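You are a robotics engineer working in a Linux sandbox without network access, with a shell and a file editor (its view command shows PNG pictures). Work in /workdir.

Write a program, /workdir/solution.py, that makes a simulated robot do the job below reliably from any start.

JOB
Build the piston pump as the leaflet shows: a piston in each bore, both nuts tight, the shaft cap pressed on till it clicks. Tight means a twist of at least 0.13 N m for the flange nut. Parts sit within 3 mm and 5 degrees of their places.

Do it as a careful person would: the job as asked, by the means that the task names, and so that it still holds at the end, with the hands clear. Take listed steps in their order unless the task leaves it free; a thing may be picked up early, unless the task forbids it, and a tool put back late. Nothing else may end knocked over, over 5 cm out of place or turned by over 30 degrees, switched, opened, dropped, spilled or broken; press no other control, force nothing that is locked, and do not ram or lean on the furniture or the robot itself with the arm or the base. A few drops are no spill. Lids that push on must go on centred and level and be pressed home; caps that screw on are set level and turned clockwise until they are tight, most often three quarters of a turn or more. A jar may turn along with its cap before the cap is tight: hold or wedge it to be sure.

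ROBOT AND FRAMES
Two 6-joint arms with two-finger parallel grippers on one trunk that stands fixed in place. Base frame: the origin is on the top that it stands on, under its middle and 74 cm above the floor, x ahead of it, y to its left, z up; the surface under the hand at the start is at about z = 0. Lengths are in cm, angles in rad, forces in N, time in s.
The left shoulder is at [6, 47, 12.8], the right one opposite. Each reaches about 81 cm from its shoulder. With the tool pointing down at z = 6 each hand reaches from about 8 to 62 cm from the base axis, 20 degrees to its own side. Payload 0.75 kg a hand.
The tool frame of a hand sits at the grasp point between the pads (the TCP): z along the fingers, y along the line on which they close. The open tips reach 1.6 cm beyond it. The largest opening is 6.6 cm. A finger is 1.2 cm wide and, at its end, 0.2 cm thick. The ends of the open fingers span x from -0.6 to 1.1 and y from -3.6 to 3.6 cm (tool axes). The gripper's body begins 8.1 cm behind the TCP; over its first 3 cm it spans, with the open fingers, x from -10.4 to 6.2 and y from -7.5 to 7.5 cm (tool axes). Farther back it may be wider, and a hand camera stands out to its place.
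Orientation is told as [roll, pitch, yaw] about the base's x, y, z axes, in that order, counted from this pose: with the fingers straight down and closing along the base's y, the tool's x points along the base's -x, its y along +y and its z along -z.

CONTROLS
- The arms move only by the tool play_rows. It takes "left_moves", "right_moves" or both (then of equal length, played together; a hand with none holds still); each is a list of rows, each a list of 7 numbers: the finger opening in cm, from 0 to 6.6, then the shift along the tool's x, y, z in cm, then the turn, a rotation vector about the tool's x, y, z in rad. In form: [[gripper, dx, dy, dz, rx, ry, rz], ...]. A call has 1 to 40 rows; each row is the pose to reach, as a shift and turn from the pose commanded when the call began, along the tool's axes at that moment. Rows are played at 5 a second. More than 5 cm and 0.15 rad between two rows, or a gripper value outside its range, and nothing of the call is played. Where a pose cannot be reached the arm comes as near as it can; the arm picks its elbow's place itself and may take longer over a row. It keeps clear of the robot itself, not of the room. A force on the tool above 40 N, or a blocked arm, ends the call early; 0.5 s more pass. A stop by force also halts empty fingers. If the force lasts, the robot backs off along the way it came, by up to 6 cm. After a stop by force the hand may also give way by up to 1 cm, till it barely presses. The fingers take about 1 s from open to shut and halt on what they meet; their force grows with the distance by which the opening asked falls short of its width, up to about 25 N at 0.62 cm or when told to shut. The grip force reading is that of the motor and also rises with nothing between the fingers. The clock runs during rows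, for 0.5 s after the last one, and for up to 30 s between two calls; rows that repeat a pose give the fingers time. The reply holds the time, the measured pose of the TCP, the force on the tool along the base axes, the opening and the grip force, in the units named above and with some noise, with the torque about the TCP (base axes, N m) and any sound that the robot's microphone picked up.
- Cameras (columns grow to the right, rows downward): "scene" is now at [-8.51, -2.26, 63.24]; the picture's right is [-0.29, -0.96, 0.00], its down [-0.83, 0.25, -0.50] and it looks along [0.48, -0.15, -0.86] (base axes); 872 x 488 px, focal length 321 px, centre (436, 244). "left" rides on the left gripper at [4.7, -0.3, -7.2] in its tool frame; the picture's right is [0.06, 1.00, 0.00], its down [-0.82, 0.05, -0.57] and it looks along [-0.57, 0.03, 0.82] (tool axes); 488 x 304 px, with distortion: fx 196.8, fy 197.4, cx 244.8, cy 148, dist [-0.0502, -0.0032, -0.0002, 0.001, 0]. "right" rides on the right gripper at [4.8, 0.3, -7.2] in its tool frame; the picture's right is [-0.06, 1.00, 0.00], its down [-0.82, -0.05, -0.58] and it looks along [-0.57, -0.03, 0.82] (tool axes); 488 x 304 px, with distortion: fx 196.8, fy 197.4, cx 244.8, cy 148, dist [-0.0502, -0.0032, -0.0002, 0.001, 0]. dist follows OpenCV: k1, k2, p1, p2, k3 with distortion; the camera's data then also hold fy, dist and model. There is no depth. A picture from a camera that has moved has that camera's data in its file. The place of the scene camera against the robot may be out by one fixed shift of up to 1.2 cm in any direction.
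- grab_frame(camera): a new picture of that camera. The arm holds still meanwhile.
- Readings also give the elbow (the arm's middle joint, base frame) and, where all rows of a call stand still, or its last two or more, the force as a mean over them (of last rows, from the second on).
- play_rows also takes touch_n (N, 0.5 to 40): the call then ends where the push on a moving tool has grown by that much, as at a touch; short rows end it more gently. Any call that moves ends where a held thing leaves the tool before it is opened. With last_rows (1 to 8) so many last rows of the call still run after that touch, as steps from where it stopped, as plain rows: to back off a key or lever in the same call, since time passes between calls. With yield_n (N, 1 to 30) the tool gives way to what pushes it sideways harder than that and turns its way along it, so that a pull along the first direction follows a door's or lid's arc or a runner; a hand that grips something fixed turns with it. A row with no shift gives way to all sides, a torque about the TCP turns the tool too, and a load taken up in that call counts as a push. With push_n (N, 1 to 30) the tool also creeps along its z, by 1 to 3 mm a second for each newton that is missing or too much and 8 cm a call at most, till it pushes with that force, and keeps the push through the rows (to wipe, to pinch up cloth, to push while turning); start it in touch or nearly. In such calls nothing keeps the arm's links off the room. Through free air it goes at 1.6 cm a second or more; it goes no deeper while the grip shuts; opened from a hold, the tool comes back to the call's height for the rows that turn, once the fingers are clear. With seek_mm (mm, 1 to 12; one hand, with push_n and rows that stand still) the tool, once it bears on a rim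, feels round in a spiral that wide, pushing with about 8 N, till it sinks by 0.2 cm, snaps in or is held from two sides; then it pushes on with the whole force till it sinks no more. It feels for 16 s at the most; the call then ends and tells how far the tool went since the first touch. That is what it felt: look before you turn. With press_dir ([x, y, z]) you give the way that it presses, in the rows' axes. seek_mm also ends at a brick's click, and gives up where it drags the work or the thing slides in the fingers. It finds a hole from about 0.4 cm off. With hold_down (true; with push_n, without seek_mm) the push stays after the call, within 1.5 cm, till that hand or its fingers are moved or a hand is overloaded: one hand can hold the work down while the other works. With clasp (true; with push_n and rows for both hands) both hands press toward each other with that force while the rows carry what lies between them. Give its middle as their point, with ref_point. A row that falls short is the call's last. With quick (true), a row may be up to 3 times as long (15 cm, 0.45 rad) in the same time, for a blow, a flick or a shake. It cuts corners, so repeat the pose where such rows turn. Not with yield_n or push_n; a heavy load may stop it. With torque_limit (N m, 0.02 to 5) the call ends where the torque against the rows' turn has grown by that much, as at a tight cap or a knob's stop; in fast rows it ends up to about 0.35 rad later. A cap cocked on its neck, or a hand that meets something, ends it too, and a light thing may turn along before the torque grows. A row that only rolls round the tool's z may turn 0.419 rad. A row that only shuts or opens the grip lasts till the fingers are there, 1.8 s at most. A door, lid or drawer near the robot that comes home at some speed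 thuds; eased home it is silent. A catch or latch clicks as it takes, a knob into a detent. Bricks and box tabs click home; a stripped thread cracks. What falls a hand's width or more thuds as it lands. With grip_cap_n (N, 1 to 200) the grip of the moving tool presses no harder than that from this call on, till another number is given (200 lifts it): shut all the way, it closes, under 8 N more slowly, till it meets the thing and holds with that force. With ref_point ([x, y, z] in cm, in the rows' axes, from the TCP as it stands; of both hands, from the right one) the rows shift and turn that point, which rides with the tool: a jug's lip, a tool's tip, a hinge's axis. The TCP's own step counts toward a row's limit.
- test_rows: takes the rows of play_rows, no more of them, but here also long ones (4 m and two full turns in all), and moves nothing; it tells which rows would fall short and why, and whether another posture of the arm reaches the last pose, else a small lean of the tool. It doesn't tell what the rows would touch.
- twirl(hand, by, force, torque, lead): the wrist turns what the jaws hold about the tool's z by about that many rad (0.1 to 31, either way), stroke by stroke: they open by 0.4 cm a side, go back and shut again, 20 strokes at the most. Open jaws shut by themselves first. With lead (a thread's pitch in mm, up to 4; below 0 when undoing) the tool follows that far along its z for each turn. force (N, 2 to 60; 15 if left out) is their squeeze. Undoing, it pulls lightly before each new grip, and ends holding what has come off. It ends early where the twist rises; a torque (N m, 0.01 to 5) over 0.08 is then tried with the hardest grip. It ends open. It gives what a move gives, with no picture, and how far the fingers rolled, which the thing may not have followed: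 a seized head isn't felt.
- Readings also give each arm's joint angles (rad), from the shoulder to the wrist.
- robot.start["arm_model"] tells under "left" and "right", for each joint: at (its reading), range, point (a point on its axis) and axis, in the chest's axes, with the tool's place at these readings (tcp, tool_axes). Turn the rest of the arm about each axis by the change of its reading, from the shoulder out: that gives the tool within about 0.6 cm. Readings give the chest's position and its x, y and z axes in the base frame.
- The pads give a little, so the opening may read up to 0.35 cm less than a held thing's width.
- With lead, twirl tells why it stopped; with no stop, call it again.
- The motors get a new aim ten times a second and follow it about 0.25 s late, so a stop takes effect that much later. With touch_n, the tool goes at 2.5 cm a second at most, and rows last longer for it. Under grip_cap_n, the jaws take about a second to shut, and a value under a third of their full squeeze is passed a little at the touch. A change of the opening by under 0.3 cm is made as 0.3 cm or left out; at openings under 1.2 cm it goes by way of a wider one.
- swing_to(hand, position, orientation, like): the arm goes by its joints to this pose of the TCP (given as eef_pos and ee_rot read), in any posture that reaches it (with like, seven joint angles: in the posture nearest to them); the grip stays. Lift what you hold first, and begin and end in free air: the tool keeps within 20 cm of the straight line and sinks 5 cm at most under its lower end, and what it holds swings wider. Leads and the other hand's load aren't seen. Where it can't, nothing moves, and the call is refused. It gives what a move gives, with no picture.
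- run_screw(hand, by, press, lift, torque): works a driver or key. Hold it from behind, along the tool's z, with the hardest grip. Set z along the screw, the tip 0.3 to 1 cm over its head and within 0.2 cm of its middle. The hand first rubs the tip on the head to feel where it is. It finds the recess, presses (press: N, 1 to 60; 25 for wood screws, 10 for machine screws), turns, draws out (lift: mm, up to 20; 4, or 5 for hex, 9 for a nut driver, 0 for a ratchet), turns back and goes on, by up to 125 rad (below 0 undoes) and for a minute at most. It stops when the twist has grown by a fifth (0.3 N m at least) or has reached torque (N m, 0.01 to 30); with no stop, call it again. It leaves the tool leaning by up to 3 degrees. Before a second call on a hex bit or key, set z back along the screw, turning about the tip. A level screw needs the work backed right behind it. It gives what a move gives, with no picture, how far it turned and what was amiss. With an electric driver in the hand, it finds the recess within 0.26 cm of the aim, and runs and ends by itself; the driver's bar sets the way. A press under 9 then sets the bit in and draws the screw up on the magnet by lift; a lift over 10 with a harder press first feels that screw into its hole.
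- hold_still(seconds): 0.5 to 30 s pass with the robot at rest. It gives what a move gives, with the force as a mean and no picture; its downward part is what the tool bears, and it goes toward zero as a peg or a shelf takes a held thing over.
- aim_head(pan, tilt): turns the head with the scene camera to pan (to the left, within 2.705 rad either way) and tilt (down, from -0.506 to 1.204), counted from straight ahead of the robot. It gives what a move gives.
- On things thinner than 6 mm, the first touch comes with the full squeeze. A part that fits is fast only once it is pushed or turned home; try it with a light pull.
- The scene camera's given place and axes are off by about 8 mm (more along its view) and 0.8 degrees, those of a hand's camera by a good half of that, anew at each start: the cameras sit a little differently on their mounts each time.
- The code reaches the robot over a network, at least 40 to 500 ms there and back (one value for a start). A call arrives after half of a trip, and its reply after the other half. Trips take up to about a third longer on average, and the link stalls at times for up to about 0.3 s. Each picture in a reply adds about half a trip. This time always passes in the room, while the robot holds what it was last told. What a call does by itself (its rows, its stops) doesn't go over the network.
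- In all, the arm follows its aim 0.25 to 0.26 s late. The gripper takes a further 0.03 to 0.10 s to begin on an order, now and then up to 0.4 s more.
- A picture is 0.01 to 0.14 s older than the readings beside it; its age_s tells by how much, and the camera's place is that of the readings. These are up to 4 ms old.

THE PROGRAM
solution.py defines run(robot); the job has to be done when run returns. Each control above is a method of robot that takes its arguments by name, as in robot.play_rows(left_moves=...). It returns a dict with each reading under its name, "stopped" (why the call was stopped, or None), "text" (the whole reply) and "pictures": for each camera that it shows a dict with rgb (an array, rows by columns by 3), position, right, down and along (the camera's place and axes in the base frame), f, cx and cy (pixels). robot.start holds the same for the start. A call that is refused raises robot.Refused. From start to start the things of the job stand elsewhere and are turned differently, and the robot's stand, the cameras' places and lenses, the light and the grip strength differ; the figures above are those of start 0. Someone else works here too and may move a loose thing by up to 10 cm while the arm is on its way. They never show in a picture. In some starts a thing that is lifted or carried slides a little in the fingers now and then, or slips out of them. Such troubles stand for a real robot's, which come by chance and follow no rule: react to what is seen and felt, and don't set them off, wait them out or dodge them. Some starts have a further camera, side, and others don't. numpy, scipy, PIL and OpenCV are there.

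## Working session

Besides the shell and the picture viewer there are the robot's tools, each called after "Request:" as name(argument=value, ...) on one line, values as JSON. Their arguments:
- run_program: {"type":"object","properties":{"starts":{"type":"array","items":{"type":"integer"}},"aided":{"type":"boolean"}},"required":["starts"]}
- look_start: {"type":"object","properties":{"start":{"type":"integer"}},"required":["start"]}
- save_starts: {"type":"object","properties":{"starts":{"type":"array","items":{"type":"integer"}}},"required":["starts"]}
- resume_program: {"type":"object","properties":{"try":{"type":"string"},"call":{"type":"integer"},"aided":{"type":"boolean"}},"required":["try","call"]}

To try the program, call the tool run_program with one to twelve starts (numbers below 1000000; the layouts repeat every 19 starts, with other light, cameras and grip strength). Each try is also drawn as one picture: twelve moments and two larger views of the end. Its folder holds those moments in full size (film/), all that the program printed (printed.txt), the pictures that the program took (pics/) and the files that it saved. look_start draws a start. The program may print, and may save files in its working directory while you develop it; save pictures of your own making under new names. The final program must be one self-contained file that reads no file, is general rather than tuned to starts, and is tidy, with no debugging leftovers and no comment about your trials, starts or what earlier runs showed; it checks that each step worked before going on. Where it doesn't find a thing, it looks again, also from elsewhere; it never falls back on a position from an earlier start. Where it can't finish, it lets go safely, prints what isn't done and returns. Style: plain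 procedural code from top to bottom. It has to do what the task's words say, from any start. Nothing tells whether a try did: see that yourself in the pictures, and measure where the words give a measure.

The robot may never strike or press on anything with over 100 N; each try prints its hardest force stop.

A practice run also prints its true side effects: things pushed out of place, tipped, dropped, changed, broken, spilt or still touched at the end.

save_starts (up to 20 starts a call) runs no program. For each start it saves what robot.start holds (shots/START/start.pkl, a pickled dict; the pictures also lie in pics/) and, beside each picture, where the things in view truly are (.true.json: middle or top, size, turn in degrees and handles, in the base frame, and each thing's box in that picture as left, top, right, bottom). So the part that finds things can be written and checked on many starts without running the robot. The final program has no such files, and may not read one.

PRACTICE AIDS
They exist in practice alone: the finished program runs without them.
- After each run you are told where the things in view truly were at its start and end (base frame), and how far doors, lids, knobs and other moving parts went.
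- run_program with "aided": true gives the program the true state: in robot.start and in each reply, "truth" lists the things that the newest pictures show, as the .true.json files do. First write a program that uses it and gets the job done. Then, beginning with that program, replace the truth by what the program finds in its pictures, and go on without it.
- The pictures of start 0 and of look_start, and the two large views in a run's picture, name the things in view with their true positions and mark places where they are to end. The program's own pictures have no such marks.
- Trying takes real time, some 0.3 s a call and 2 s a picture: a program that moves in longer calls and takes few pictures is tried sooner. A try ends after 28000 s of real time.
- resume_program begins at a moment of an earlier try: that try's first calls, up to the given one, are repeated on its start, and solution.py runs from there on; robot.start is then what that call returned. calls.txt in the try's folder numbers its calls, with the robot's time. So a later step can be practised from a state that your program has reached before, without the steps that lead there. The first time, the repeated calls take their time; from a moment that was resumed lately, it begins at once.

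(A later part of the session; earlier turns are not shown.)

View /tmp/a.jpg

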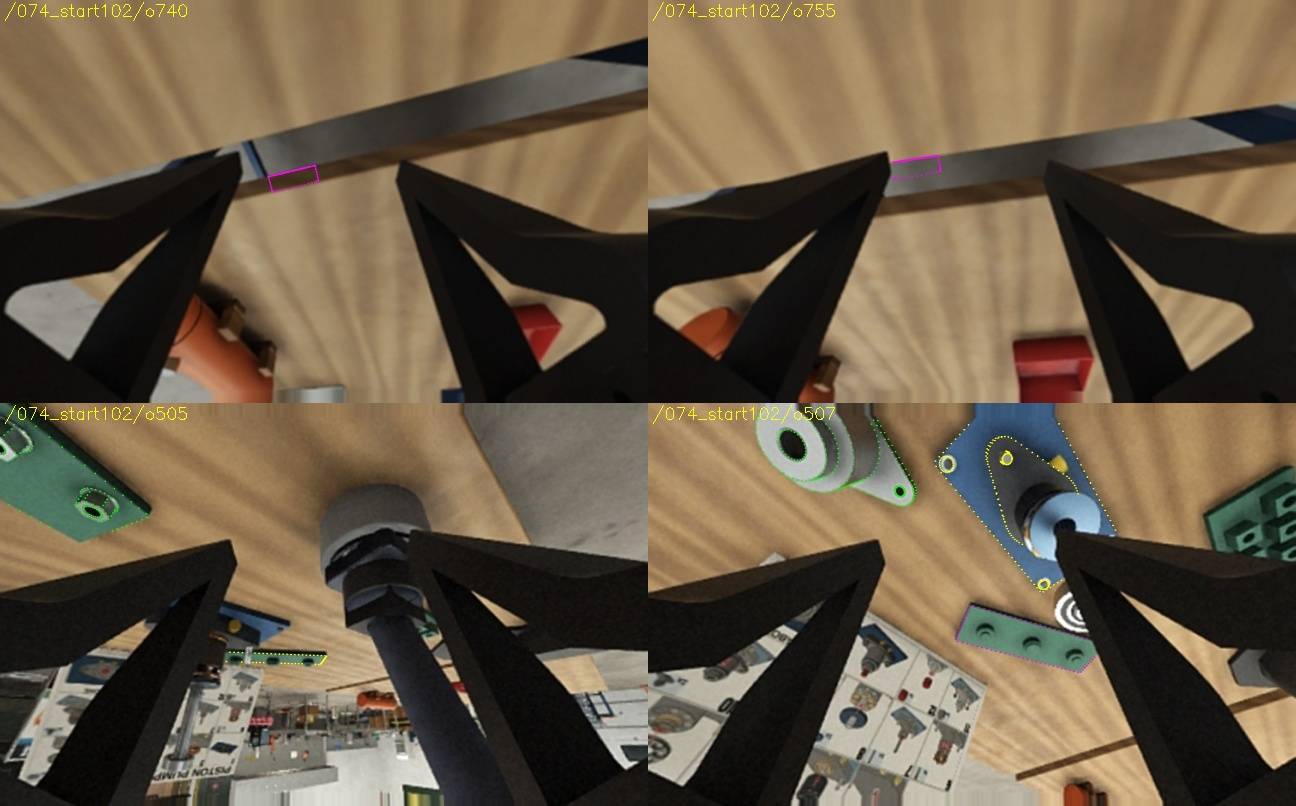

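```bash
cd /workdir/dev && wc -l src/*.py && cat src/g_work.py
```

```text
   244 src/a_geometry.py
   311 src/b_arm.py
   247 src/c_vision.py
   231 src/d_find.py
   309 src/e_plan.py
   323 src/f_search.py
   374 src/g_work.py
   173 src/h_special.py
    53 src/i_main.py
  2265 total
# ---------------------------------------------------------------- taking and putting

IN_GRIP = np.array([0.05, 0.03, 0.06, 0.012, 0.03, 0.015])
SAGGED = (0.03, 0.03, 0.6, 0.005, 0.005, 0.005)
SLID = (0.03, 0.03, 2.0, 0.01, 0.01, 0.01)
SLIPPED = (0.3, 0.03, 0.5, 0.02, 0.2, 0.06)
IN_PLACE = np.array([0.05, 0.05, 0.03, 0.008, 0.008, 0.03])
ASKEW = (0.25, 0.25, 0.4, 0.08, 0.08, 0.1)
PLAY = {'shaft': (0.5, 0.5, 1, 2.5, 2.5, 1), 'piston': (1.5, 1.5, 2, 8, 8, 0.1), 'nut': (1, 1, 2, 3, 3, 3)}
# How far the loose parts of the pump may shift whenever it is touched.
WOBBLE = {'barrel': (0.025, 0.025, 0, 0, 0, 0.015), 'collar': (0.02, 0.02, 0, 0, 0, 0),
          'retainer': (0.025, 0.025, 0, 0.004, 0.004, 0.06), 'shaft': (0.025, 0.025, 0, 0.005, 0.005, 0.015)}
# How far a part is pushed past what stops it.
OVERSHOOT = {'valve plate': 0.7, 'thrust plate': 0.7, 'piston': 1.15, 'bearing': 2.6, 'nut': 0.8, 'cap': 2.0}
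SOCKETS = {'piston rack': 1.8, 'shaft rack': 2.8}
# Where to aim, try after try, ahead and aside of a seat: the camera tells least well how far ahead a part is.
RETRIES = ((0, 0), (-0.1, 0), (0.1, 0), (0, 0.1), (0, -0.1), (-0.2, 0), (0.2, 0))
# A place for a part: what carries it, its pose on that, the height over it at which it meets the first rim, and the
# height at which it is let go if it is then pressed or screwed home.
Seat = namedtuple('Seat', 'carrier pose gate release', defaults=[0])


def resting_pose(name):
    pose = pose_of(name)
    return pose if lean_of(pose) > 0.12 else levelled(pose)


def seat_pose(seat):
    return levelled(pose_of(seat.carrier)) @ seat.pose


def off_seat(name, seat):
    return inv(seat.pose) @ relative(name, seat.carrier)[0]


def on_pump(name):
    return name in BODIES and BODIES[name]['parent'] in ('base', 'barrel')


def refit_round(view, seat):
    """Fits what carries a seat, and on the pump also the parts that guide the next ones."""
    if seat.carrier in RACKS:
        track(view, seat.carrier, NUDGED)
    else:
        guides = 'retainer' if on_pump('retainer') else 'collar', 'barrel', 'shaft', 'housing'
        for name in ('base', *filter(on_pump, guides)):
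            fit(view, name, 0.5)


def loosen_pump():
    for name in filter(on_pump, WOBBLE):
        loosen(name, WOBBLE[name])


def check_place(hand, name):
    """Makes sure that a part still stands where it was seen."""
    view, parent = look(hand), BODIES[name]['parent']
    fit(view, hand + ' fingers')
    if parent in RACKS and visible_edges(view, parent)[1] > 0.2 and not track(view, parent, NUDGED):
        raise Mishap(parent)
    if not track(view, name, NUDGED * (0.4 if parent else 1)) and not has_toppled(name):
        raise Mishap(name)


def check_hold(name, share, seat=None):
    """Sees how a part sits in the fingers, and where it is against its seat."""
    view, pose = look(BODIES[name]['parent']), pose_of(name)
    if seat:
        refit_round(view, seat)
    pads = inv(BODIES[name]['pose']) @ frame(TIP - (0, 0, part_of(name).depth))
    loosen(name, about(pads, IN_GRIP * share))
    shifts = [about(inv(pose) @ frame(pose[:3, 3]), SAGGED), about(pads, SLIPPED)]
    return track(view, name, *shifts, *[SLID] * (name == 'shaft'))


def take(name, hand, grip):
    arm, part = ARMS[hand], part_of(name)

    def above(height):
        return raised(resting_pose(name) @ grip, height)
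    clear = 1.3 if is_lying(pose_of(name)) else part.height - part.pinch + part.depth
    arm['opening'], STATE['aimed'] = part.opening, above(0)
    # A tilted hand has to stand back to see the part.
    height, pointing = max(clear + 3.2, SAFE_HEIGHT - moved(above(0), TIP)[2]), above(0)[:3, 2]
    back = max(0, height / -pointing[2] - 4 / (norm(pointing[:2]) + 1e-6)) * (above(0)[2, 0] < 0)
    travel(hand, frame(pointing * (-back, -back, 0)) @ above(height))
    check_place(hand, name)
    if back:
        travel(hand, above(clear + 3.2))
    use_trim(hand, 'take', BODIES[name]['parent'] or name)
    dive(hand, above(clear + 1.0), TIP)
    check_place(hand, name)
    line_up(hand, above(0.08), TIP, 0.11, max(2.2, clear + 1))
    set_grip(hand, 0)
    if abs(arm['width'] + 0.1 - part.width) > 0.33:
        raise Mishap(name)
    held = inv(pose_of(hand)) @ pose_of(name)
    place_body(name, hand, frame((0, -moved(held, np.array([0, 0, part.pinch]))[1], 0)) @ held, np.zeros(6))
    arm['held'] = name
    STATE['stock'].discard(name)
    if strain(name, hand, pose_of(hand)) > 2.5:
        heave(hand)
    else:
        slide(hand, raised(pose_of(hand), 4.0), 1.0)
    check_hold(name, 1)


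def aim(name, seat, height):
    """The tool's pose that holds a part this high over its seat, in line with what guides it there."""
    pose = raised(seat_pose(seat), height)
    if seat.carrier == 'barrel' and on_pump('shaft'):
        shaft = pose_of('shaft')
        pose[:2, 3] = (shaft[:3, 3] + shaft[:3, 2] * min(10.8, pose[2, 3] - shaft[2, 3]))[:2]
    elif seat.carrier == 'barrel' and name == 'retainer':
        pose[:2, 3] = pose_of('collar')[:2, 3]
    elif seat.carrier == 'barrel' and kind_of(name) == 'piston':
        holes = moved(pose_of('retainer'), np.array([(*polar(BORE_CIRCLE, k * TURN / 7), 0.4) for k in range(7)]))
        pose[:2, 3] += 0.7 * (holes[norm(holes - pose[:3, 3], axis=1).argmin()] - pose[:3, 3])[:2]
    return pose @ inv(BODIES[name]['pose'])


def foot_of(name):
    return BODIES[name]['pose'][:3, 3]


def retainer_tilt(name):
    """The retainer rocks on its collar under the lightest touch, so its tilt tells when a piston bears on it."""
    view, cov = look(BODIES[name]['parent']), STATE['cov'].copy()
    x, y = relative(name, 'retainer')[0][:2, 3]
    pivot = upright(yaw=np.arctan2(y, x)) @ upright(1.49)
    loosen('retainer', about(pivot, (0.04, 0.04, 0.005, 0.02, 0.1, 0.03)))
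    found = best_fit(view, 'retainer')
    STATE['cov'] = cov
    if found['merit'] < 0.4:
        return 1.0
    return twist(inv(relative('retainer', view['camera'])[0] @ pivot) @ found['pose'] @ pivot)[4]


def stand_piston(name, seat):
    """Sets a piston's foot into the mouth of its hole. The arm's own creep does the last millimetres."""
    hand, goal = BODIES[name]['parent'], aim(name, seat, seat.release)
    outward = np.array([*polar(0.2, bearing_from(hand, goal[:3, 3])), 1])
    line_up(hand, frame(0.3 * outward) @ goal, foot_of(name), 0.055)
    for _ in range(10):
        height = -miss(hand, goal, foot_of(name))[2]
        if height < -0.06 or height < 0.14 and retainer_tilt(name) > 0.03:
            break
        wait(np.clip((height - 0.1) * 20, 1, 4))


def has_entered(name, seat, lean):
    """Whether a part is on its seat, or far enough in to be pressed or screwed home."""
    off = off_seat(name, seat)
    highest = max(seat.release + 0.33, min(seat.gate - 0.55, seat.release + 2.4) if seat.release else 0)
    return norm(off[:2, 3]) < 0.4 + 0.04 * (seat.pose @ off)[2, 3] and off[2, 3] < highest and lean_of(off) < lean


def bears_on_rim(name, seat):
    """Whether a plate or a piston has landed on the rim. Pushing would only turn it in the fingers."""
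    sink = 0.18 if kind_of(name) == 'piston' else 0.27 if name in RACKS['plate rack'] else -np.inf
    return seat.carrier and off_seat(name, seat)[2, 3] > seat.gate - sink


def insert(name, seat):
    """Lines a part up over the first rim on its way, dives through it and goes on down."""
    hand, bottom, gripped = BODIES[name]['parent'], max(seat.release, 0.1), BODIES[name]['pose']
    # The arm gives way forward under load. That frees a ring that was aimed short, and jams one that went too far.
    short = 0 if kind_of(name) in ('piston', 'retainer') else 0.035
    for attempt, (ahead, aside) in enumerate(RETRIES):
        offset = frame(about_z(bearing_from(hand, pose_of(name)[:3, 3])) @ (ahead - short, aside, 0))
        line_up(hand, offset @ aim(name, seat, seat.gate + 0.3), foot_of(name), 0.07 if seat.gate else 0.3)
        entry = offset @ aim(name, seat, max(seat.gate - 0.6, bottom - 0.05))
        dive(hand, entry, foot_of(name), learn=False)
        for _ in range(3):
            if bears_on_rim(name, seat):
                sway(hand, entry, foot_of(name))
        if off_seat(name, seat)[2, 3] > bottom + 0.1 and name != 'retainer' and not bears_on_rim(name, seat):
            overshoot = OVERSHOOT.get(kind_of(name), 1.2) * (1 + 0.08 * attempt)
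            push_down(hand, offset @ aim(name, seat, bottom), foot_of(name), overshoot)
        sure = check_hold(name, 0.5) or off_seat(name, seat)[2, 3] < bottom + 0.2
        if sure and has_entered(name, seat, 0.15):
            return
        slide(hand, raised(pose_of(hand), seat.gate + 1.2 - off_seat(name, seat)[2, 3]), 1.0)
        get_in_step(hand)
        loosen_pump()
        if not check_hold(name, 1, seat) or lean_of(inv(gripped) @ BODIES[name]['pose']) > 0.3:
            break
    raise Mishap(name)


def let_go(hand, opening, rise):
    ARMS[hand]['held'] = None
    set_grip(hand, opening)
    slide(hand, raised(pose_of(hand), rise), 1.0)


def headroom(name, seat):
    """How high over its seat a part has to come in: the housing passes over the whole shaft."""
    return 12.4 if name == 'housing' and seat.carrier else seat.gate


def check_rest(hand, name, seat):
    """Sees how a part has come to rest."""
    view = look(hand)
    if seat.carrier:
        fit(view, 'base' if on_pump(name) else seat.carrier, 0.5)
    seen = track(view, name, ASKEW)
    refit_round(view, seat)
    return seen and off_seat(name, seat)[2, 3] > -0.5


def put(name, seat):
    hand, entry = BODIES[name]['parent'], headroom(name, seat)
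    STATE['aimed'] = None
    travel(hand, aim(name, seat, entry + 3.0))
    check_hold(name, 0.25, seat)
    STATE['aimed'] = aim(name, seat, seat.release)
    use_trim(hand, 'put', kind_of(name), seat.carrier)
    dive(hand, aim(name, seat, entry + 0.9), foot_of(name))
    check_hold(name, 0 if kind_of(name) == 'piston' else 0.25, seat)
    if entry > seat.gate:
        lower(hand, aim(name, seat, seat.gate + 1.0), 0.6)
        check_hold(name, 0.25, seat)
    if kind_of(name) == 'piston' and seat.release > seat.gate - 0.5:
        stand_piston(name, seat)
    else:
        insert(name, seat)
    height = max(seat.release, off_seat(name, seat)[2, 3] - 0.15) if seat.release else 0
    doubt = IN_PLACE * PLAY.get(kind_of(name), 1) if seat.carrier else (0.3, 0.3, 0.02, 0.002, 0.002, 0.05)
    place_body(name, seat.carrier, raised(seat.pose, height), doubt)
    part = part_of(name)
    let_go(hand, part.opening, part.height - part.pinch + 3)
    loosen_pump()
    seen = seat.release or check_rest(hand, name, seat)
    if entry - height > 4.5:
        slide(hand, raised(pose_of(hand), entry - height - 2), 1.0)
    if not seen:
        raise Mishap(name)


def carry(name, seat):
    """Takes a part to a seat with one hand, if one can reach both. Tells whether it could."""
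    cost, hand, grip, turn = plan_move(name, resting_pose(name), seat)
    if cost < np.inf:
        take(name, hand, grip)
        put(name, seat._replace(pose=seat.pose @ turn))
    return cost < np.inf


def free_spots(name):
    """Poses on the table with room round them. Those that are roomy and near to both arms come first."""
    solids, corners, spots = obstacles([name])[1:], corners_of(name)[::3], []
    for position in grid(np.arange(14, 57, 3), np.arange(-42, 43, 3), (0,)):
        for yaw in (0, TURN / 4) if part_of(name).symmetry == 2 else (0,):
            spot = upright(*position, yaw)
            room = clearance(moved(spot, corners), solids)
            if norm(position) > 20 and room > 1.5:
                spots.append((max(range_from(hand, position) for hand in HANDS) - 4 * room, spot))
    return [spot for _, spot in sorted(spots, key=lambda spot: spot[0])]


def hand_over(name, seat):
    """Stands a part on the table, at the place from which it is taken on to its seat most easily. Tells whether it could."""
    ways = []
    for spot in free_spots(name):
        cost = plan_move(name, resting_pose(name), Seat(None, spot, 0))[0]
        cost += plan_move(name, spot, seat)[0] if cost < np.inf else 0
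        ways += [(cost, spot)] if cost < np.inf else []
        if len(ways) == 6:
            break
    return bool(ways) and carry(name, Seat(None, min(ways, key=lambda way: way[0])[1], 0))


def rake(name):
    """Draws a fallen part that cannot be gripped toward the open table, with the tips of the shut fingers."""
    if BODIES[name]['parent'] or name in STATE['stock']:
        return
    corners, solids = moved(pose_of(name), corners_of(name)), obstacles([name])[1:]
    way = max((np.array([*polar(3, angle), 0]) for angle in SPINS),
              key=lambda step: clearance(corners + step / 6, solids) + 0.3 * clearance(corners + step, solids))
    middle = middle_of(name, pose_of(name))
    top = corners[np.argsort(norm(corners - middle, axis=1))[:len(corners) // 3], 2].max()
    hand, (tool,) = easiest([[tool_pose((*middle[:2], top), heading, tilt) @ frame(-TIP)]
                             for heading in SPINS[::3] for tilt in NEAR_TILTS], 4, 0, [name])
    ARMS[hand]['opening'] = 0
    travel(hand, raised(tool, 4))
    use_trim(hand, 'rake')
    line_up(hand, raised(tool, 0.5), TIP, 0.15)
    lower(hand, raised(tool, -0.5))
    slide(hand, frame(way) @ raised(tool, -0.5), 0.5)
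    slide(hand, raised(pose_of(hand), 3), 1.0)


def bring_out(name):
    """Brings a part that lies awkwardly into the open, gripped anywhere along it if it can be gripped at all."""
    source = pose_of(name)
    tools = [[source @ upright(z=-back) @ grip_on(name, source, spin, tilt)] for spin in SPINS
             for back in ((0, 2, 3.6) if kind_of(name) in SLIM else (0,)) for tilt in (-1.9, -1.6, -1.3, 1.3, 1.6, 1.9)]
    try:
        hand, (tool,) = easiest(tools, 4, part_of(name).opening, [name])
    except Mishap:
        rake(name)
    else:
        take(name, hand, inv(source) @ tool)
    recover(name)


def stand_up(name, seat):
    """Stands a part up that has toppled: a slim one in its socket, any other on the table."""
    rack = rack_of(name)
    if kind_of(name) not in SLIM and hand_over(name, seat):
        lose(name)
    elif kind_of(name) not in SLIM or rack not in BODIES or not carry(name, Seat(rack, vacancies(name)[0], SOCKETS[rack])):
        bring_out(name)


def set_down(hand):
    """Sets what a hand holds on the table, as upright as the arm can hold it."""
    name, here = ARMS[hand]['held'], pose_of(hand)[:3, 3]
    solids, points = obstacles([name]), np.vstack([hull_points(ARMS[hand]['width'] + 1), held_points(hand)])
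    tools = [tool_pose(spot[:3, 3], bearing_from(hand, spot[:3, 3]), tilt)
             for spot in free_spots(name)[::2] for tilt in (*FAR_TILTS, -0.3, -0.6, -0.8)]
    tools = [raised(tool, 0.1 - moved(tool, points)[:, 2].min()) for tool in tools]
    tool = min(tools, key=lambda tool: awkwardness(hand, tool, 3, points, solids) + 0.03 * norm(tool[:3, 3] - here)
               + 6 * lean_of(tool @ BODIES[name]['pose']))
    travel(hand, raised(tool, 4))
    use_trim(hand, 'set down')
    push_down(hand, tool, TIP, 0.7)


def recover(name):
    """Gets the hand clear after a mishap, and forgets the thing that it happened to."""
    hand = STATE['busy'] or 'left'
    if STATE['aimed'] is not None:
        STATE['shunned'], STATE['aimed'] = STATE['shunned'] + [STATE['aimed']], None
    if ARMS[hand]['held'] and not has_let_slip(hand):
        try:
            set_down(hand)
        except Mishap:
            pass
    lose(name)
    if name in STATE['stock'] and rack_of(name):
        STATE['stock'].discard(name)
        lose(rack_of(name))
    let_go(hand, max(ARMS[hand]['opening'], min(OPEN, ARMS[hand]['width'] + 1.2)), 4.0)
    loosen_pump()


def is_seated(name, seat):
    turn = wrapped(yaw_of(off_seat(name, seat)), TURN / part_of(name).symmetry)
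    turned = abs(turn) > {'valve plate': 0.055, 'retainer': 0.08}.get(name, TURN)
    return on_pump(name) and not turned and has_entered(name, seat, 0.2 if kind_of(name) == 'piston' else 0.09)


def install(name, seat):
    """Brings a part to its seat, from wherever it is or gets to."""
    STATE['shunned'], finds = [], []
    for _ in range(14):
        try:
            if name not in BODIES:
                find(name, seat, [place for k, place in enumerate(finds) if is_near(place, finds[:k], 2)])
                finds += [] if BODIES[name]['parent'] else [middle_of(name, pose_of(name))]
            if is_seated(name, seat):
                return
            if is_lying(pose_of(name)):
                stand_up(name, seat)
            elif not carry(name, seat) and not hand_over(name, seat):
                rake(name)
                recover(name)
        except Mishap as mishap:
            recover(mishap.args[0])
    raise Stuck(f'the {name} could not be brought to its place')
```

```bash
cd /workdir/dev && cat src/h_special.py src/i_main.py
```

```text
# ---------------------------------------------------------------- pistons, nuts and cap

STROKE = TURN / 6
DROP_PER_STROKE = 0.025
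TIGHT = 0.24
ROLL = np.eye(6)[5]


def tops_of(names):
    return np.array([moved(pose_of(name), np.array([0, 0, part_of(name).height])) for name in names])


def check_seats(hand, seats, home=False):
    """Sees how high each of these parts stands in its seat."""
    view = look(hand)
    for name, seat in seats.items():
        if not find_on_seat(view, name, seat, home):
            raise Mishap(name)


def press(seats, beyond):
    """Presses one or two parts with the fingertips until they are home or this far beyond. Gives the height that is left:
    from above, touch tells that better than sight."""
    names = list(seats)
    seat, tops = seats[names[0]], tops_of(names)
    home = seat_pose(seat)[2, 3] + part_of(names[0]).height
    middle, across = tops.mean(0), tops[-1] - tops[0]
    headings = np.arctan2(across[1], across[0]) + TURN / 4 + np.arange(0, TURN, TURN / (2 if len(names) == 2 else 16))
    opening = 2.3 if 'bearing' in seats else max(0.3, norm(across) - 0.25)
    hand, (tool, _) = easiest([[tool_pose((*middle[:2], z + 0.4), heading, tilt) @ frame(-TIP) for z in (middle[2], home)]
                               for heading in headings for tilt in TILTS], 3.2, opening, names)
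    tips = TIP + (0.4 * (lean_of(tool @ POINTING_DOWN) > 0.1), 0, 0.1)

    def over(points, height):
        pose = tool.copy()
        pose[:3, 3] = (*points.mean(0)[:2], points[:, 2].max() + height) - tool[:3, :3] @ tips
        return pose
    ARMS[hand]['opening'] = opening
    travel(hand, over(tops, 3.4))
    check_seats(hand, seats)
    if not all(is_seated(name, seats[name]) for name in names):
        return np.inf
    use_trim(hand, 'press', kind_of(names[0]))
    doubt = max(0, tops[:, 2].max() - tops_of(names)[:, 2].max())
    dive(hand, over(tops_of(names), doubt + 1.3), tips)
    refit_round(look(hand), seat)
    line_up(hand, over(tops_of(names), doubt + 0.5), tips, 0.1)
    homes = np.array(places_of(names)) if kind_of(names[0]) == 'piston' else tops_of(names)
    homes[:, 2] = home - beyond
    left = push_down(hand, over(homes, 0), tips, 4.2) - beyond
    slide(hand, raised(pose_of(hand), tops[:, 2].max() + 3.4 - moved(pose_of(hand), tips)[2]), 1.0)
    loosen_pump()
    check_seats(hand, seats, left < 0.5)
    return left


def press_in(seats, clicks=0):
    """Brings one or two push-fit parts into their seats and presses them home, with as many clicks as they should give."""
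    clicks += STATE['clicks']
    for attempt in range(6):
        for name, seat in seats.items():
            install(name, seat)
        try:
            if press(seats, 0.6 * (STATE['clicks'] < clicks)) < 0.25 + 0.05 * attempt and STATE['clicks'] >= clicks:
                break
        except Mishap as mishap:
            recover(mishap.args[0])
    else:
        raise Stuck(f'the {name} does not go home')
    for name, seat in seats.items():
        place_body(name, seat.carrier, seat.pose, IN_PLACE * PLAY['shaft'])


def fit_pistons(numbers):
    """The loose retainer tips if one piston is pushed into it alone. So the first two are stood on opposite holes and
    pressed in together; they then hold the retainer for the others."""
    release = 4.0 if len(numbers) == 2 else 1.8
    press_in({f'piston {number + 1}': Seat('barrel', upright(*polar(BORE_CIRCLE, number * TURN / 7), 1.1), 4.3, release)
              for number in numbers})


def is_tight(hand, end):
    """Turns on in small steps until the twist stays high, or the nut's corners begin to force the jaws apart."""
    arm, twists, width = ARMS[hand], [0, 0], ARMS[hand]['width']
    while arm['command'][5] < end + 0.3:
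        reply = send(hand, [arm['command'] + 0.03 * ROLL] * 2)
        twists.append(abs(np.dot(reply[hand + '_wrist_torque'], pose_of(hand)[:3, 2])))
        width = min(width, arm['width'])
        if min(twists[-3:]) > TIGHT or arm['width'] > width + 0.045:
            return np.mean(twists[-3:]) > 0.16 and max(twists[-3:]) > TIGHT
        if len(twists) > 6 and np.mean(twists[-4:]) < 0.09:
            break
    return False


def run_nut(name, hand, first, angle):
    """Screws a nut down by rolling the wrist to and fro, and tells whether it got tight. The jaws begin open round it."""
    arm, nut, lag = ARMS[hand], BODIES[name]['pose'], np.array([0, 0, -0.1])
    widest = part_of(name).width + 0.15 + 0.6 * lean_of(first @ POINTING_DOWN)

    def goal():
        return raised(pose_of('base') @ first, nut[2, 3])

    def stroke_start():
        q = motor_angles(hand, frame(lag) @ goal())
        return q + (leads(hand, q)[1] + arm['trim']['angles']) * (1 - ROLL)
    start = stroke_start()
    send(hand, [start + angle * ROLL])
    for _ in range(48):
        lag = np.clip(lag + 0.5 * miss(hand, goal(), TIP * (0, 0, 1)), -0.7, 0.7)
        set_grip(hand, 0)
        if not part_of(name).width - 0.25 < arm['width'] < widest:
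            return False
        angles = np.linspace(angle, STROKE, 2 + int((STROKE - angle) / (0.1 if nut[2, 3] < 5.4 else 0.22)))[1:]
        if send(hand, [start + turned * ROLL for turned in angles], torque_limit=0.13)['stopped']:
            return is_tight(hand, start[5] + STROKE)
        if arm['width'] > widest:
            return False
        nut[2, 3], arm['opening'] = max(5.2, nut[2, 3] - DROP_PER_STROKE), 2.6
        end, start, angle = arm['command'], stroke_start(), 0
        send(hand, [end, start + STROKE * ROLL, start])
    return False


def check_nut(hand, name):
    view = look(hand)
    refit_round(view, Seat('base', None, 0))
    loosen(name, (0.03, 0.03, 0.03, 0.005, 0.005, 0.25))
    if not track(view, name, (0.05, 0.05, 0.4, 0.02, 0.02, 0.2)):
        raise Mishap(name)


def tighten(name, side):
    """The fingers have room for a sixth of a turn only, facing the housing and leaning a little away from it.
    At the edge of its reach the hand also has to lean aside, and then grips higher to stay off the nut's flange."""
    stud = pose_of('base') @ upright(side * STUD, 0, 0.4, np.pi * (side > 0))
    starts = [raised(stud, np.clip(0.8 * np.hypot(away, aside) - 0.06, 0, 0.25)) @ frame(rotation=(aside, -away, 0))
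              @ tool_pose((0, 0, 0), heading + STROKE / 2) @ frame(-TIP * (0, 0, 1))
              for away, aside, heading in grid((0.08, 0, 0.16, 0.3), (0, -0.1, 0.1, -0.2, 0.2), (0, -0.15, 0.15, -0.3, 0.3))
              if aside or not heading]
    hand, (first, _) = easiest([[raised(start, 5.2), raised(start, 5.2) @ upright(yaw=STROKE)] for start in starts],
                               3.3, 2.6, [name], 0.3)
    first = inv(pose_of('base')) @ raised(first, -5.2)
    facing = yaw_of(first @ upright(yaw=STROKE / 2))

    def above(height, angle):
        return raised(pose_of('base') @ first, BODIES[name]['pose'][2, 3] + height) @ upright(yaw=angle)
    ARMS[hand]['opening'] = 2.8
    travel(hand, above(4.0, STROKE / 2))
    check_nut(hand, name)
    angle = (facing - yaw_of(BODIES[name]['pose']) + 0.08) % STROKE - 0.08
    use_trim(hand, 'turn', name)
    dive(hand, above(1.8, angle), TIP)
    line_up(hand, above(0.05, angle), TIP, 0.12)
    tight = run_nut(name, hand, first, angle)
    BODIES[name]['pose'] = upright(side * STUD, 0, BODIES[name]['pose'][2, 3], yaw_of(relative(hand, 'base')[0]) + STROKE / 2)
    let_go(hand, 2.8, 3.5)
    check_nut(hand, name)
    return tight and BODIES[name]['pose'][2, 3] < 5.6


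def fit_nut(name, side):
    for _ in range(16):
        if not on_pump(name):
            install(name, Seat('base', upright(side * STUD, 0, 5.2), 1.8, 1.1))
        try:
            if tighten(name, side):
                return
        except Mishap as mishap:
            recover(mishap.args[0])
    raise Stuck(f'{name} does not get tight')




# ---------------------------------------------------------------- the job

def nearer_stud():
    """The side of the base whose stud is nearer to the nuts."""
    return 1 if 'nut 1' not in BODIES or relative('nut 1', 'base')[0][0, 3] > 0 else -1


def fit_nuts():
    side = nearer_stud()
    fit_nut('nut 1', side)
    fit_nut('nut 2', -side)


STEPS = [
    ('valve plate', install, 'valve plate', Seat('base', upright(z=4.0), 1.6)),
    ('barrel', install, 'barrel', Seat('base', upright(z=4.6), 1.0)),
    ('collar', install, 'collar', Seat('barrel', upright(z=4.0), 1.0)),
    ('retainer', install, 'retainer', Seat('barrel', upright(z=4.9), 0.5)),
    *[(f'piston in bore {numbers[0] + 1}', fit_pistons, numbers) for numbers in ((0, 3), (5,), (1,), (4,), (6,), (2,))],
    ('shaft', press_in, {'shaft': Seat('barrel', upright(z=1.0), 4.4, 0.1)}),
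    ('thrust plate', install, 'thrust plate', Seat('barrel', upright(z=5.85), 5.95)),
    ('bearing', press_in, {'bearing': Seat('barrel', upright(z=6.4), 5.4, 4.3)}),
    ('housing', install, 'housing', Seat('base', upright(z=4.0), 7.0)),
    ('nuts', fit_nuts),
    ('cap', press_in, {'cap': Seat('barrel', upright(z=10.25), 1.55, 0.25)}, 1),
]


def clear_hands():
    """Sets down what is still held and takes both hands away from the work."""
    for arm in ARMS.values():
        if arm['held']:
            recover(arm['held'])
    if STATE['busy']:
        park(STATE['busy'])


def run(robot):
    begin(robot)
    done = 0
    try:
        look_round()
        for _, action, *arguments in STEPS:
            action(*arguments)
            done += 1
    except (Stuck, robot.Refused) as trouble:
        print(f'Stopped, because {trouble}. Not done:', ', '.join(step[0] for step in STEPS[done:]))
    try:
        clear_hands()
    except (Stuck, Mishap, robot.Refused) as trouble:
        print('The hands could not be cleared:', trouble)
```

```bash
cd /workdir/dev && cat src/b_arm.py
```

```text
# ---------------------------------------------------------------- arm geometry

LOWEST = np.array([-2.95, -1.70, 0.10, -2.95, 0.15, -2.92])
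HIGHEST = np.array([2.95, 1.17, 3.00, 2.95, 2.15, 2.92])
POINTING_DOWN = np.diag([-1.0, 1.0, -1.0, 1.0])


def about_y(angle):
    cos, sin = np.cos(angle), np.sin(angle)
    return np.array([[cos, 0, sin], [0, 1, 0], [-sin, 0, cos]])


def about_z(angle):
    cos, sin = np.cos(angle), np.sin(angle)
    return np.array([[cos, -sin, 0], [sin, cos, 0], [0, 0, 1]])


def links(hand, q):
    """The tool's pose at these joint angles, with a point on each joint's axis and the axes."""
    upper = about_z(q[0]) @ about_y(q[1])
    fore = upper @ about_y(q[2]) @ about_z(q[3])
    tool = np.eye(4)
    tool[:3, :3] = fore @ about_y(q[4]) @ about_z(q[5])
    shoulder = ARMS[hand]['shoulder']
    elbow = shoulder + upper @ (6, 0, 30)
    wrist = elbow + 30 * fore[:, 2]
    tool[:3, 3] = wrist + 20 * tool[:3, 2]
    return (tool, np.array([shoulder, shoulder, elbow, wrist, wrist, wrist]),
            np.array([(0, 0, 1), upper[:, 1], upper[:, 1], fore[:, 2], fore[:, 1], tool[:3, 2]]))


def joints_for(hand, tool):
    wrist = tool[:3, 3] - 20 * tool[:3, 2] - ARMS[hand]['shoulder']
    upper, crank = np.hypot(6, 30), np.arctan2(6, 30)
    bend = np.arccos(np.clip((wrist @ wrist - upper ** 2 - 900) / (60 * upper), -1, 1))
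    waist = np.arctan2(wrist[1], wrist[0])
    rise = np.arctan2(np.hypot(*wrist[:2]), wrist[2]) - np.arctan2(30 * np.sin(bend), upper + 30 * np.cos(bend))
    rest = (about_z(waist) @ about_y(rise + bend)).T @ tool[:3, :3]
    return np.array([waist, rise - crank, bend + crank, np.arctan2(rest[1, 2], rest[0, 2]),
                     np.arccos(np.clip(rest[2, 2], -1, 1)), np.arctan2(rest[2, 1], -rest[2, 0])])


def in_range(q, margin=0.0):
    return bool(np.all(q > LOWEST + margin) and np.all(q < HIGHEST - margin) and q[2] > 0.45 + margin)


def error_terms(q):
    """How the eight error parameters (six offsets, and the sag of shoulder and elbow) show in the joints."""
    terms = np.eye(6, 8)
    terms[2, 7] = np.sin(q[1] + q[2]) - 0.8
    terms[1, 6] = np.sin(q[1] + 0.2) + 0.6 * terms[2, 7] - 0.4
    return terms


def true_tool(hand, q):
    """Where the tool truly is when the motors read q."""
    arm = ARMS[hand]
    tool = links(hand, q + error_terms(q) @ arm['errors'][:8])[0]
    return frame(arm['errors'][8:11]) @ tool @ frame(arm['errors'][11:14], arm['errors'][14:])


def motor_angles(hand, tool):
    """What the motors must read for the tool to be truly at this pose."""
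    errors = ARMS[hand]['errors']
    q = joints_for(hand, frame(-errors[8:11]) @ tool @ inv(frame(errors[11:14], errors[14:])))
    return q - error_terms(q) @ errors[:8]


def tool_pose(position, heading, tilt=0.0):
    """The tool at a position, its camera looking along the heading, its fingers tilted that way from straight down."""
    return upright(*position, heading) @ frame(rotation=(0, -tilt, 0)) @ POINTING_DOWN


def bearing_from(hand, point):
    shoulder = ARMS[hand]['shoulder']
    return np.arctan2(point[1] - shoulder[1], point[0] - shoulder[0])


def range_from(hand, point):
    return norm(point[:2] - ARMS[hand]['shoulder'][:2])


# ---------------------------------------------------------------- the filter

SLOT = 6
DRIFT = np.array([0.06, 0.06, 0.06, 0.003, 0.003, 0.003])
ARM_DOUBT = np.r_[0.015, 0.015, 0.015, 0.03, 0.03, 0.03, 0.008, 0.008, 0.6, 0.6, 0.6, DRIFT]
MOUNT_DOUBT = (0.3, 0.3, 0.55, 0.006, 0.006, 0.006)
MOUNTS = {'left': frame((4.76, -0.28, -7.15), (-0.4898, -0.4619, 1.4594)),
          'right': frame((4.76, 0.29, -7.15), (-0.4686, -0.4981, 1.5740))}


def new_slot(size):
    used = len(STATE['cov'])
    STATE['cov'] = np.pad(STATE['cov'], (0, size))
    return slice(used, used + size)


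def forget(slot, doubt):
    STATE['cov'][slot, :] = 0
    STATE['cov'][:, slot] = 0
    STATE['cov'][slot, slot] = np.diag(np.square(doubt))


def about(pose, doubt):
    """A doubt that is given in a frame which is placed relative to a body."""
    return adjoint(pose) * doubt


def loosen(name, doubt):
    slot, spread = BODIES[name]['slot'], np.diag(doubt) if np.ndim(doubt) == 1 else doubt
    STATE['cov'][slot, slot] += spread @ spread.T


def place_body(name, parent, pose, doubt):
    """Enters a body, or enters it anew, at a pose relative to its parent: another body, a hand or the room (None)."""
    slot = BODIES[name]['slot'] if name in BODIES else STATE['spare'].pop() if STATE['spare'] else new_slot(SLOT)
    BODIES[name] = {'parent': parent, 'pose': pose, 'slot': slot}
    forget(slot, doubt)


def pose_of(name):
    if name is None:
        return np.eye(4)
    if name in ARMS:
        return true_tool(name, ARMS[name]['q'])
    return pose_of(BODIES[name]['parent']) @ BODIES[name]['pose']


def sensitivity(name):
    """How a body's pose in the room changes with the filter's state."""
    if name is None:
        return np.zeros((6, len(STATE['cov'])))
    if name in BODIES:
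        result = sensitivity(BODIES[name]['parent'])
        result[:, BODIES[name]['slot']] += adjoint(pose_of(name))
        return result
    arm = ARMS[name]
    terms = error_terms(arm['q'])
    _, points, axes = links(name, arm['q'] + terms @ arm['errors'][:8])
    result = sensitivity(None)
    result[:, arm['slot']] = np.c_[np.c_[np.cross(points, axes), axes].T @ terms, np.eye(6, 3), adjoint(pose_of(name))]
    return result


def relative(name, other):
    """A body's pose as seen from another, how that changes with the state, and its covariance."""
    pose = pose_of(name)
    change = adjoint(inv(pose)) @ (sensitivity(name) - sensitivity(other))
    return inv(pose_of(other)) @ pose, change, change @ STATE['cov'] @ change.T + 1e-9 * np.eye(6)


def take_in(name, other, pose, cov):
    """Updates the filter with a better pose and covariance of one body relative to another."""
    _, change, prior = relative(name, other)
    gain = STATE['cov'] @ change.T @ inv(prior)
    for _ in range(3):
        step = gain @ twist(inv(pose_of(name)) @ pose_of(other) @ pose)
        for arm in ARMS.values():
            arm['errors'] = arm['errors'] + step[arm['slot']]
        for body in BODIES.values():
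            body['pose'] = body['pose'] @ frame(step[body['slot']][:3], step[body['slot']][3:])
    result = STATE['cov'] - gain @ (prior - cov) @ gain.T
    STATE['cov'] = (result + result.T) / 2


def let_drift(hand, keep):
    """The part of an arm's error that its model does not explain fades and is renewed as the arm moves."""
    arm = ARMS[hand]
    slot = slice(arm['slot'].stop - SLOT, arm['slot'].stop)
    arm['errors'][-SLOT:] *= keep
    STATE['cov'][slot, :] *= keep
    STATE['cov'][:, slot] *= keep
    STATE['cov'][slot, slot] += np.diag((1 - keep ** 2) * DRIFT ** 2)


def read_tool(reply, hand):
    turn = Rotation.from_euler('xyz', reply[hand + '_ee_rot']).as_rotvec()
    return frame(reply[hand + '_eef_pos'], turn) @ POINTING_DOWN


def note(reply):
    for hand, arm in ARMS.items():
        q = joints_for(hand, read_tool(reply, hand))
        let_drift(hand, np.exp(-0.002 - norm(q - arm['q']) / 0.5))
        arm['q'], arm['width'] = q, reply[hand + '_width']
    sounds = reply['text'].partition('heard:')[2]
    STATE['clicks'] += 'click' in sounds or 'snap' in sounds
    return reply


def begin(robot):
    start = robot.start
    BODIES.clear()
    STATE.update(robot=robot, cov=np.zeros((0, 0)), spare=[], clicks=0, busy=None, last_seen={}, leads=[], aimed=None,
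                 shunned=[], stock={'barrel', 'housing', *(part for parts in RACKS.values() for part in parts)})
    for hand in HANDS:
        arm = ARMS[hand] = {'shoulder': np.round(np.add(start['chest position'], start['arm_model'][hand]['point'][1]), 1),
                            'errors': np.zeros(len(ARM_DOUBT)), 'slot': new_slot(len(ARM_DOUBT)), 'trims': {},
                            'width': start[hand + '_width'], 'opening': OPEN, 'held': None, 'in step': False}
        tool = read_tool(start, hand)
        arm['q'] = arm['command'] = joints_for(hand, tool)
        arm['camera shift'] = start['pictures'][hand]['position'] - (tool @ MOUNTS[hand])[:3, 3]
        forget(arm['slot'], ARM_DOUBT)
        place_body(hand + ' camera', hand, MOUNTS[hand], MOUNT_DOUBT)
        place_body(hand + ' fingers', hand, np.eye(4), np.full(6, 1e-4))


# ---------------------------------------------------------------- moving

OPEN = 6.6
# How far a command has to lead its joint to lower or to raise the angle, and how that grows with the arm's reach.
LEAD = np.array([[-4, -32, -14, -4, -5, -4], [4, -2, 1, 4, 6, 4]]) / 1000
LEAD_PER_CM = np.array([[0, -0.85, 0, 0, 0, 0], [0, -0.4, 0, 0, 0, 0]]) / 1000
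ROWS_PER_CALL = 28


def rows_through(hand, commands, openings):
    """Pairs of opening and joint command, with steps that are too long for a row split up."""
    steps, last = [], ARMS[hand]['command']
    for opening, q in zip(openings, commands):
        change = twist(inv(links(hand, last)[0]) @ links(hand, q)[0])
        longest_turn = 0.4 if np.array_equal(q[:5], last[:5]) else 0.135
        count = 1 + int(max(norm(change[:3]) / 4.5, norm(change[3:]) / longest_turn))
        steps += [(opening, between) for between in np.linspace(last, q, count + 1)[1:]]
        last = q
    return steps


def has_let_slip(hand):
    arm = ARMS[hand]
    return arm['held'] and arm['width'] < part_of(arm['held']).width - 0.7


def send(hand, commands, openings=(), **options):
    """Plays joint commands as rows. The first rows may have openings of their own; the others have the arm's."""
    arm = ARMS[hand]
    steps = rows_through(hand, commands, [*openings] + [arm['opening']] * len(commands))
    while True:
        batch, steps = steps[:ROWS_PER_CALL], steps[ROWS_PER_CALL:]
        back = inv(links(hand, arm['command'])[0])
        rows = [[float(opening), *twist(back @ links(hand, q)[0]).tolist()] for opening, q in batch]
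        reply = note(STATE['robot'].play_rows(**{hand + '_moves': rows}, **options))
        arm['command'] = arm['q'] if reply['stopped'] else batch[-1][1]
        arm['in step'] &= not reply['stopped'] and 'out of reach' not in reply['text']
        if has_let_slip(hand):
            raise Mishap(arm['held'])
        if reply['stopped'] or not steps:
            return reply


def leads(hand, q):
    """The leads that lower, hold and raise each joint's angle in this posture."""
    lower, higher = LEAD + LEAD_PER_CM * (range_from(hand, links(hand, q)[1][3]) - 35)
    return np.array([lower, (lower + higher) / 2, higher])


def follow(hand, path, trim=0.0, **options):
    """Runs through joint angles, with each command leading its joint by what friction takes in that direction."""
    rest, way, commands = ARMS[hand]['q'], np.ones(6, int), []
    for q in path:
        going = np.abs(q - rest) > 0.0008
        way, rest = np.where(going, 2 * (q > rest), way), np.where(going, q, rest)
        commands.append(q + leads(hand, q)[way, np.arange(6)] + trim)
    return send(hand, commands, **options)


def timed(hand, path, speed):
    """Resamples a dense joint path into rows of at most that many cm, easing in and out."""
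    tools = [links(hand, q)[0] for q in path]
    steps = np.array([twist(inv(a) @ b) for a, b in zip(tools, tools[1:])])
    lengths = np.maximum(norm(steps[:, :3], axis=1) / speed, norm(steps[:, 3:], axis=1) / 0.095)
    along = np.r_[0, np.cumsum(lengths + 1e-9)]
    count = int(np.ceil(along[-1] + min(1.4, along[-1] * 0.7)))
    pace = np.minimum(1, 0.45 * np.minimum(np.arange(count) + 1, np.arange(count, 0, -1)))
    marks = np.cumsum(pace) / pace.sum() * along[-1]
    return np.array([np.interp(marks, along, column) for column in np.transpose(path)]).T


def straight(hand, first, last):
    """Joint angles along a straight line between two true poses of the tool."""
    change = twist(inv(first) @ last)
    count = 2 + int(max(norm(change[:3]), norm(change[3:]) * 15))
    return [motor_angles(hand, first @ frame(change[:3] * k, change[3:] * k)) for k in np.linspace(0, 1, count)]


def slide(hand, tool, speed=2.0):
    return follow(hand, timed(hand, straight(hand, pose_of(hand), tool), speed))


def set_grip(hand, opening):
    ARMS[hand]['opening'] = opening
    return send(hand, [ARMS[hand]['command']] * 2)


def get_in_step(hand):
    """Rows count from the commanded pose, which is known only roughly after a stop. A swing sets it exactly."""
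    arm = ARMS[hand]
    if arm['in step']:
        return
    q = np.clip(arm['q'], LOWEST, HIGHEST) - (0, 0.02, 0, 0, 0, 0)
    goal = links(hand, q)[0] @ POINTING_DOWN
    try:
        reply = note(STATE['robot'].swing_to(
            hand=hand, position=goal[:3, 3].tolist(), like=np.insert(q, 2, 0).tolist(),
            orientation=Rotation.from_matrix(goal[:3, :3]).as_euler('xyz').tolist()))
    except STATE['robot'].Refused:
        return
    arm['command'], arm['in step'] = arm['q'] if reply['stopped'] else q, not reply['stopped']
```

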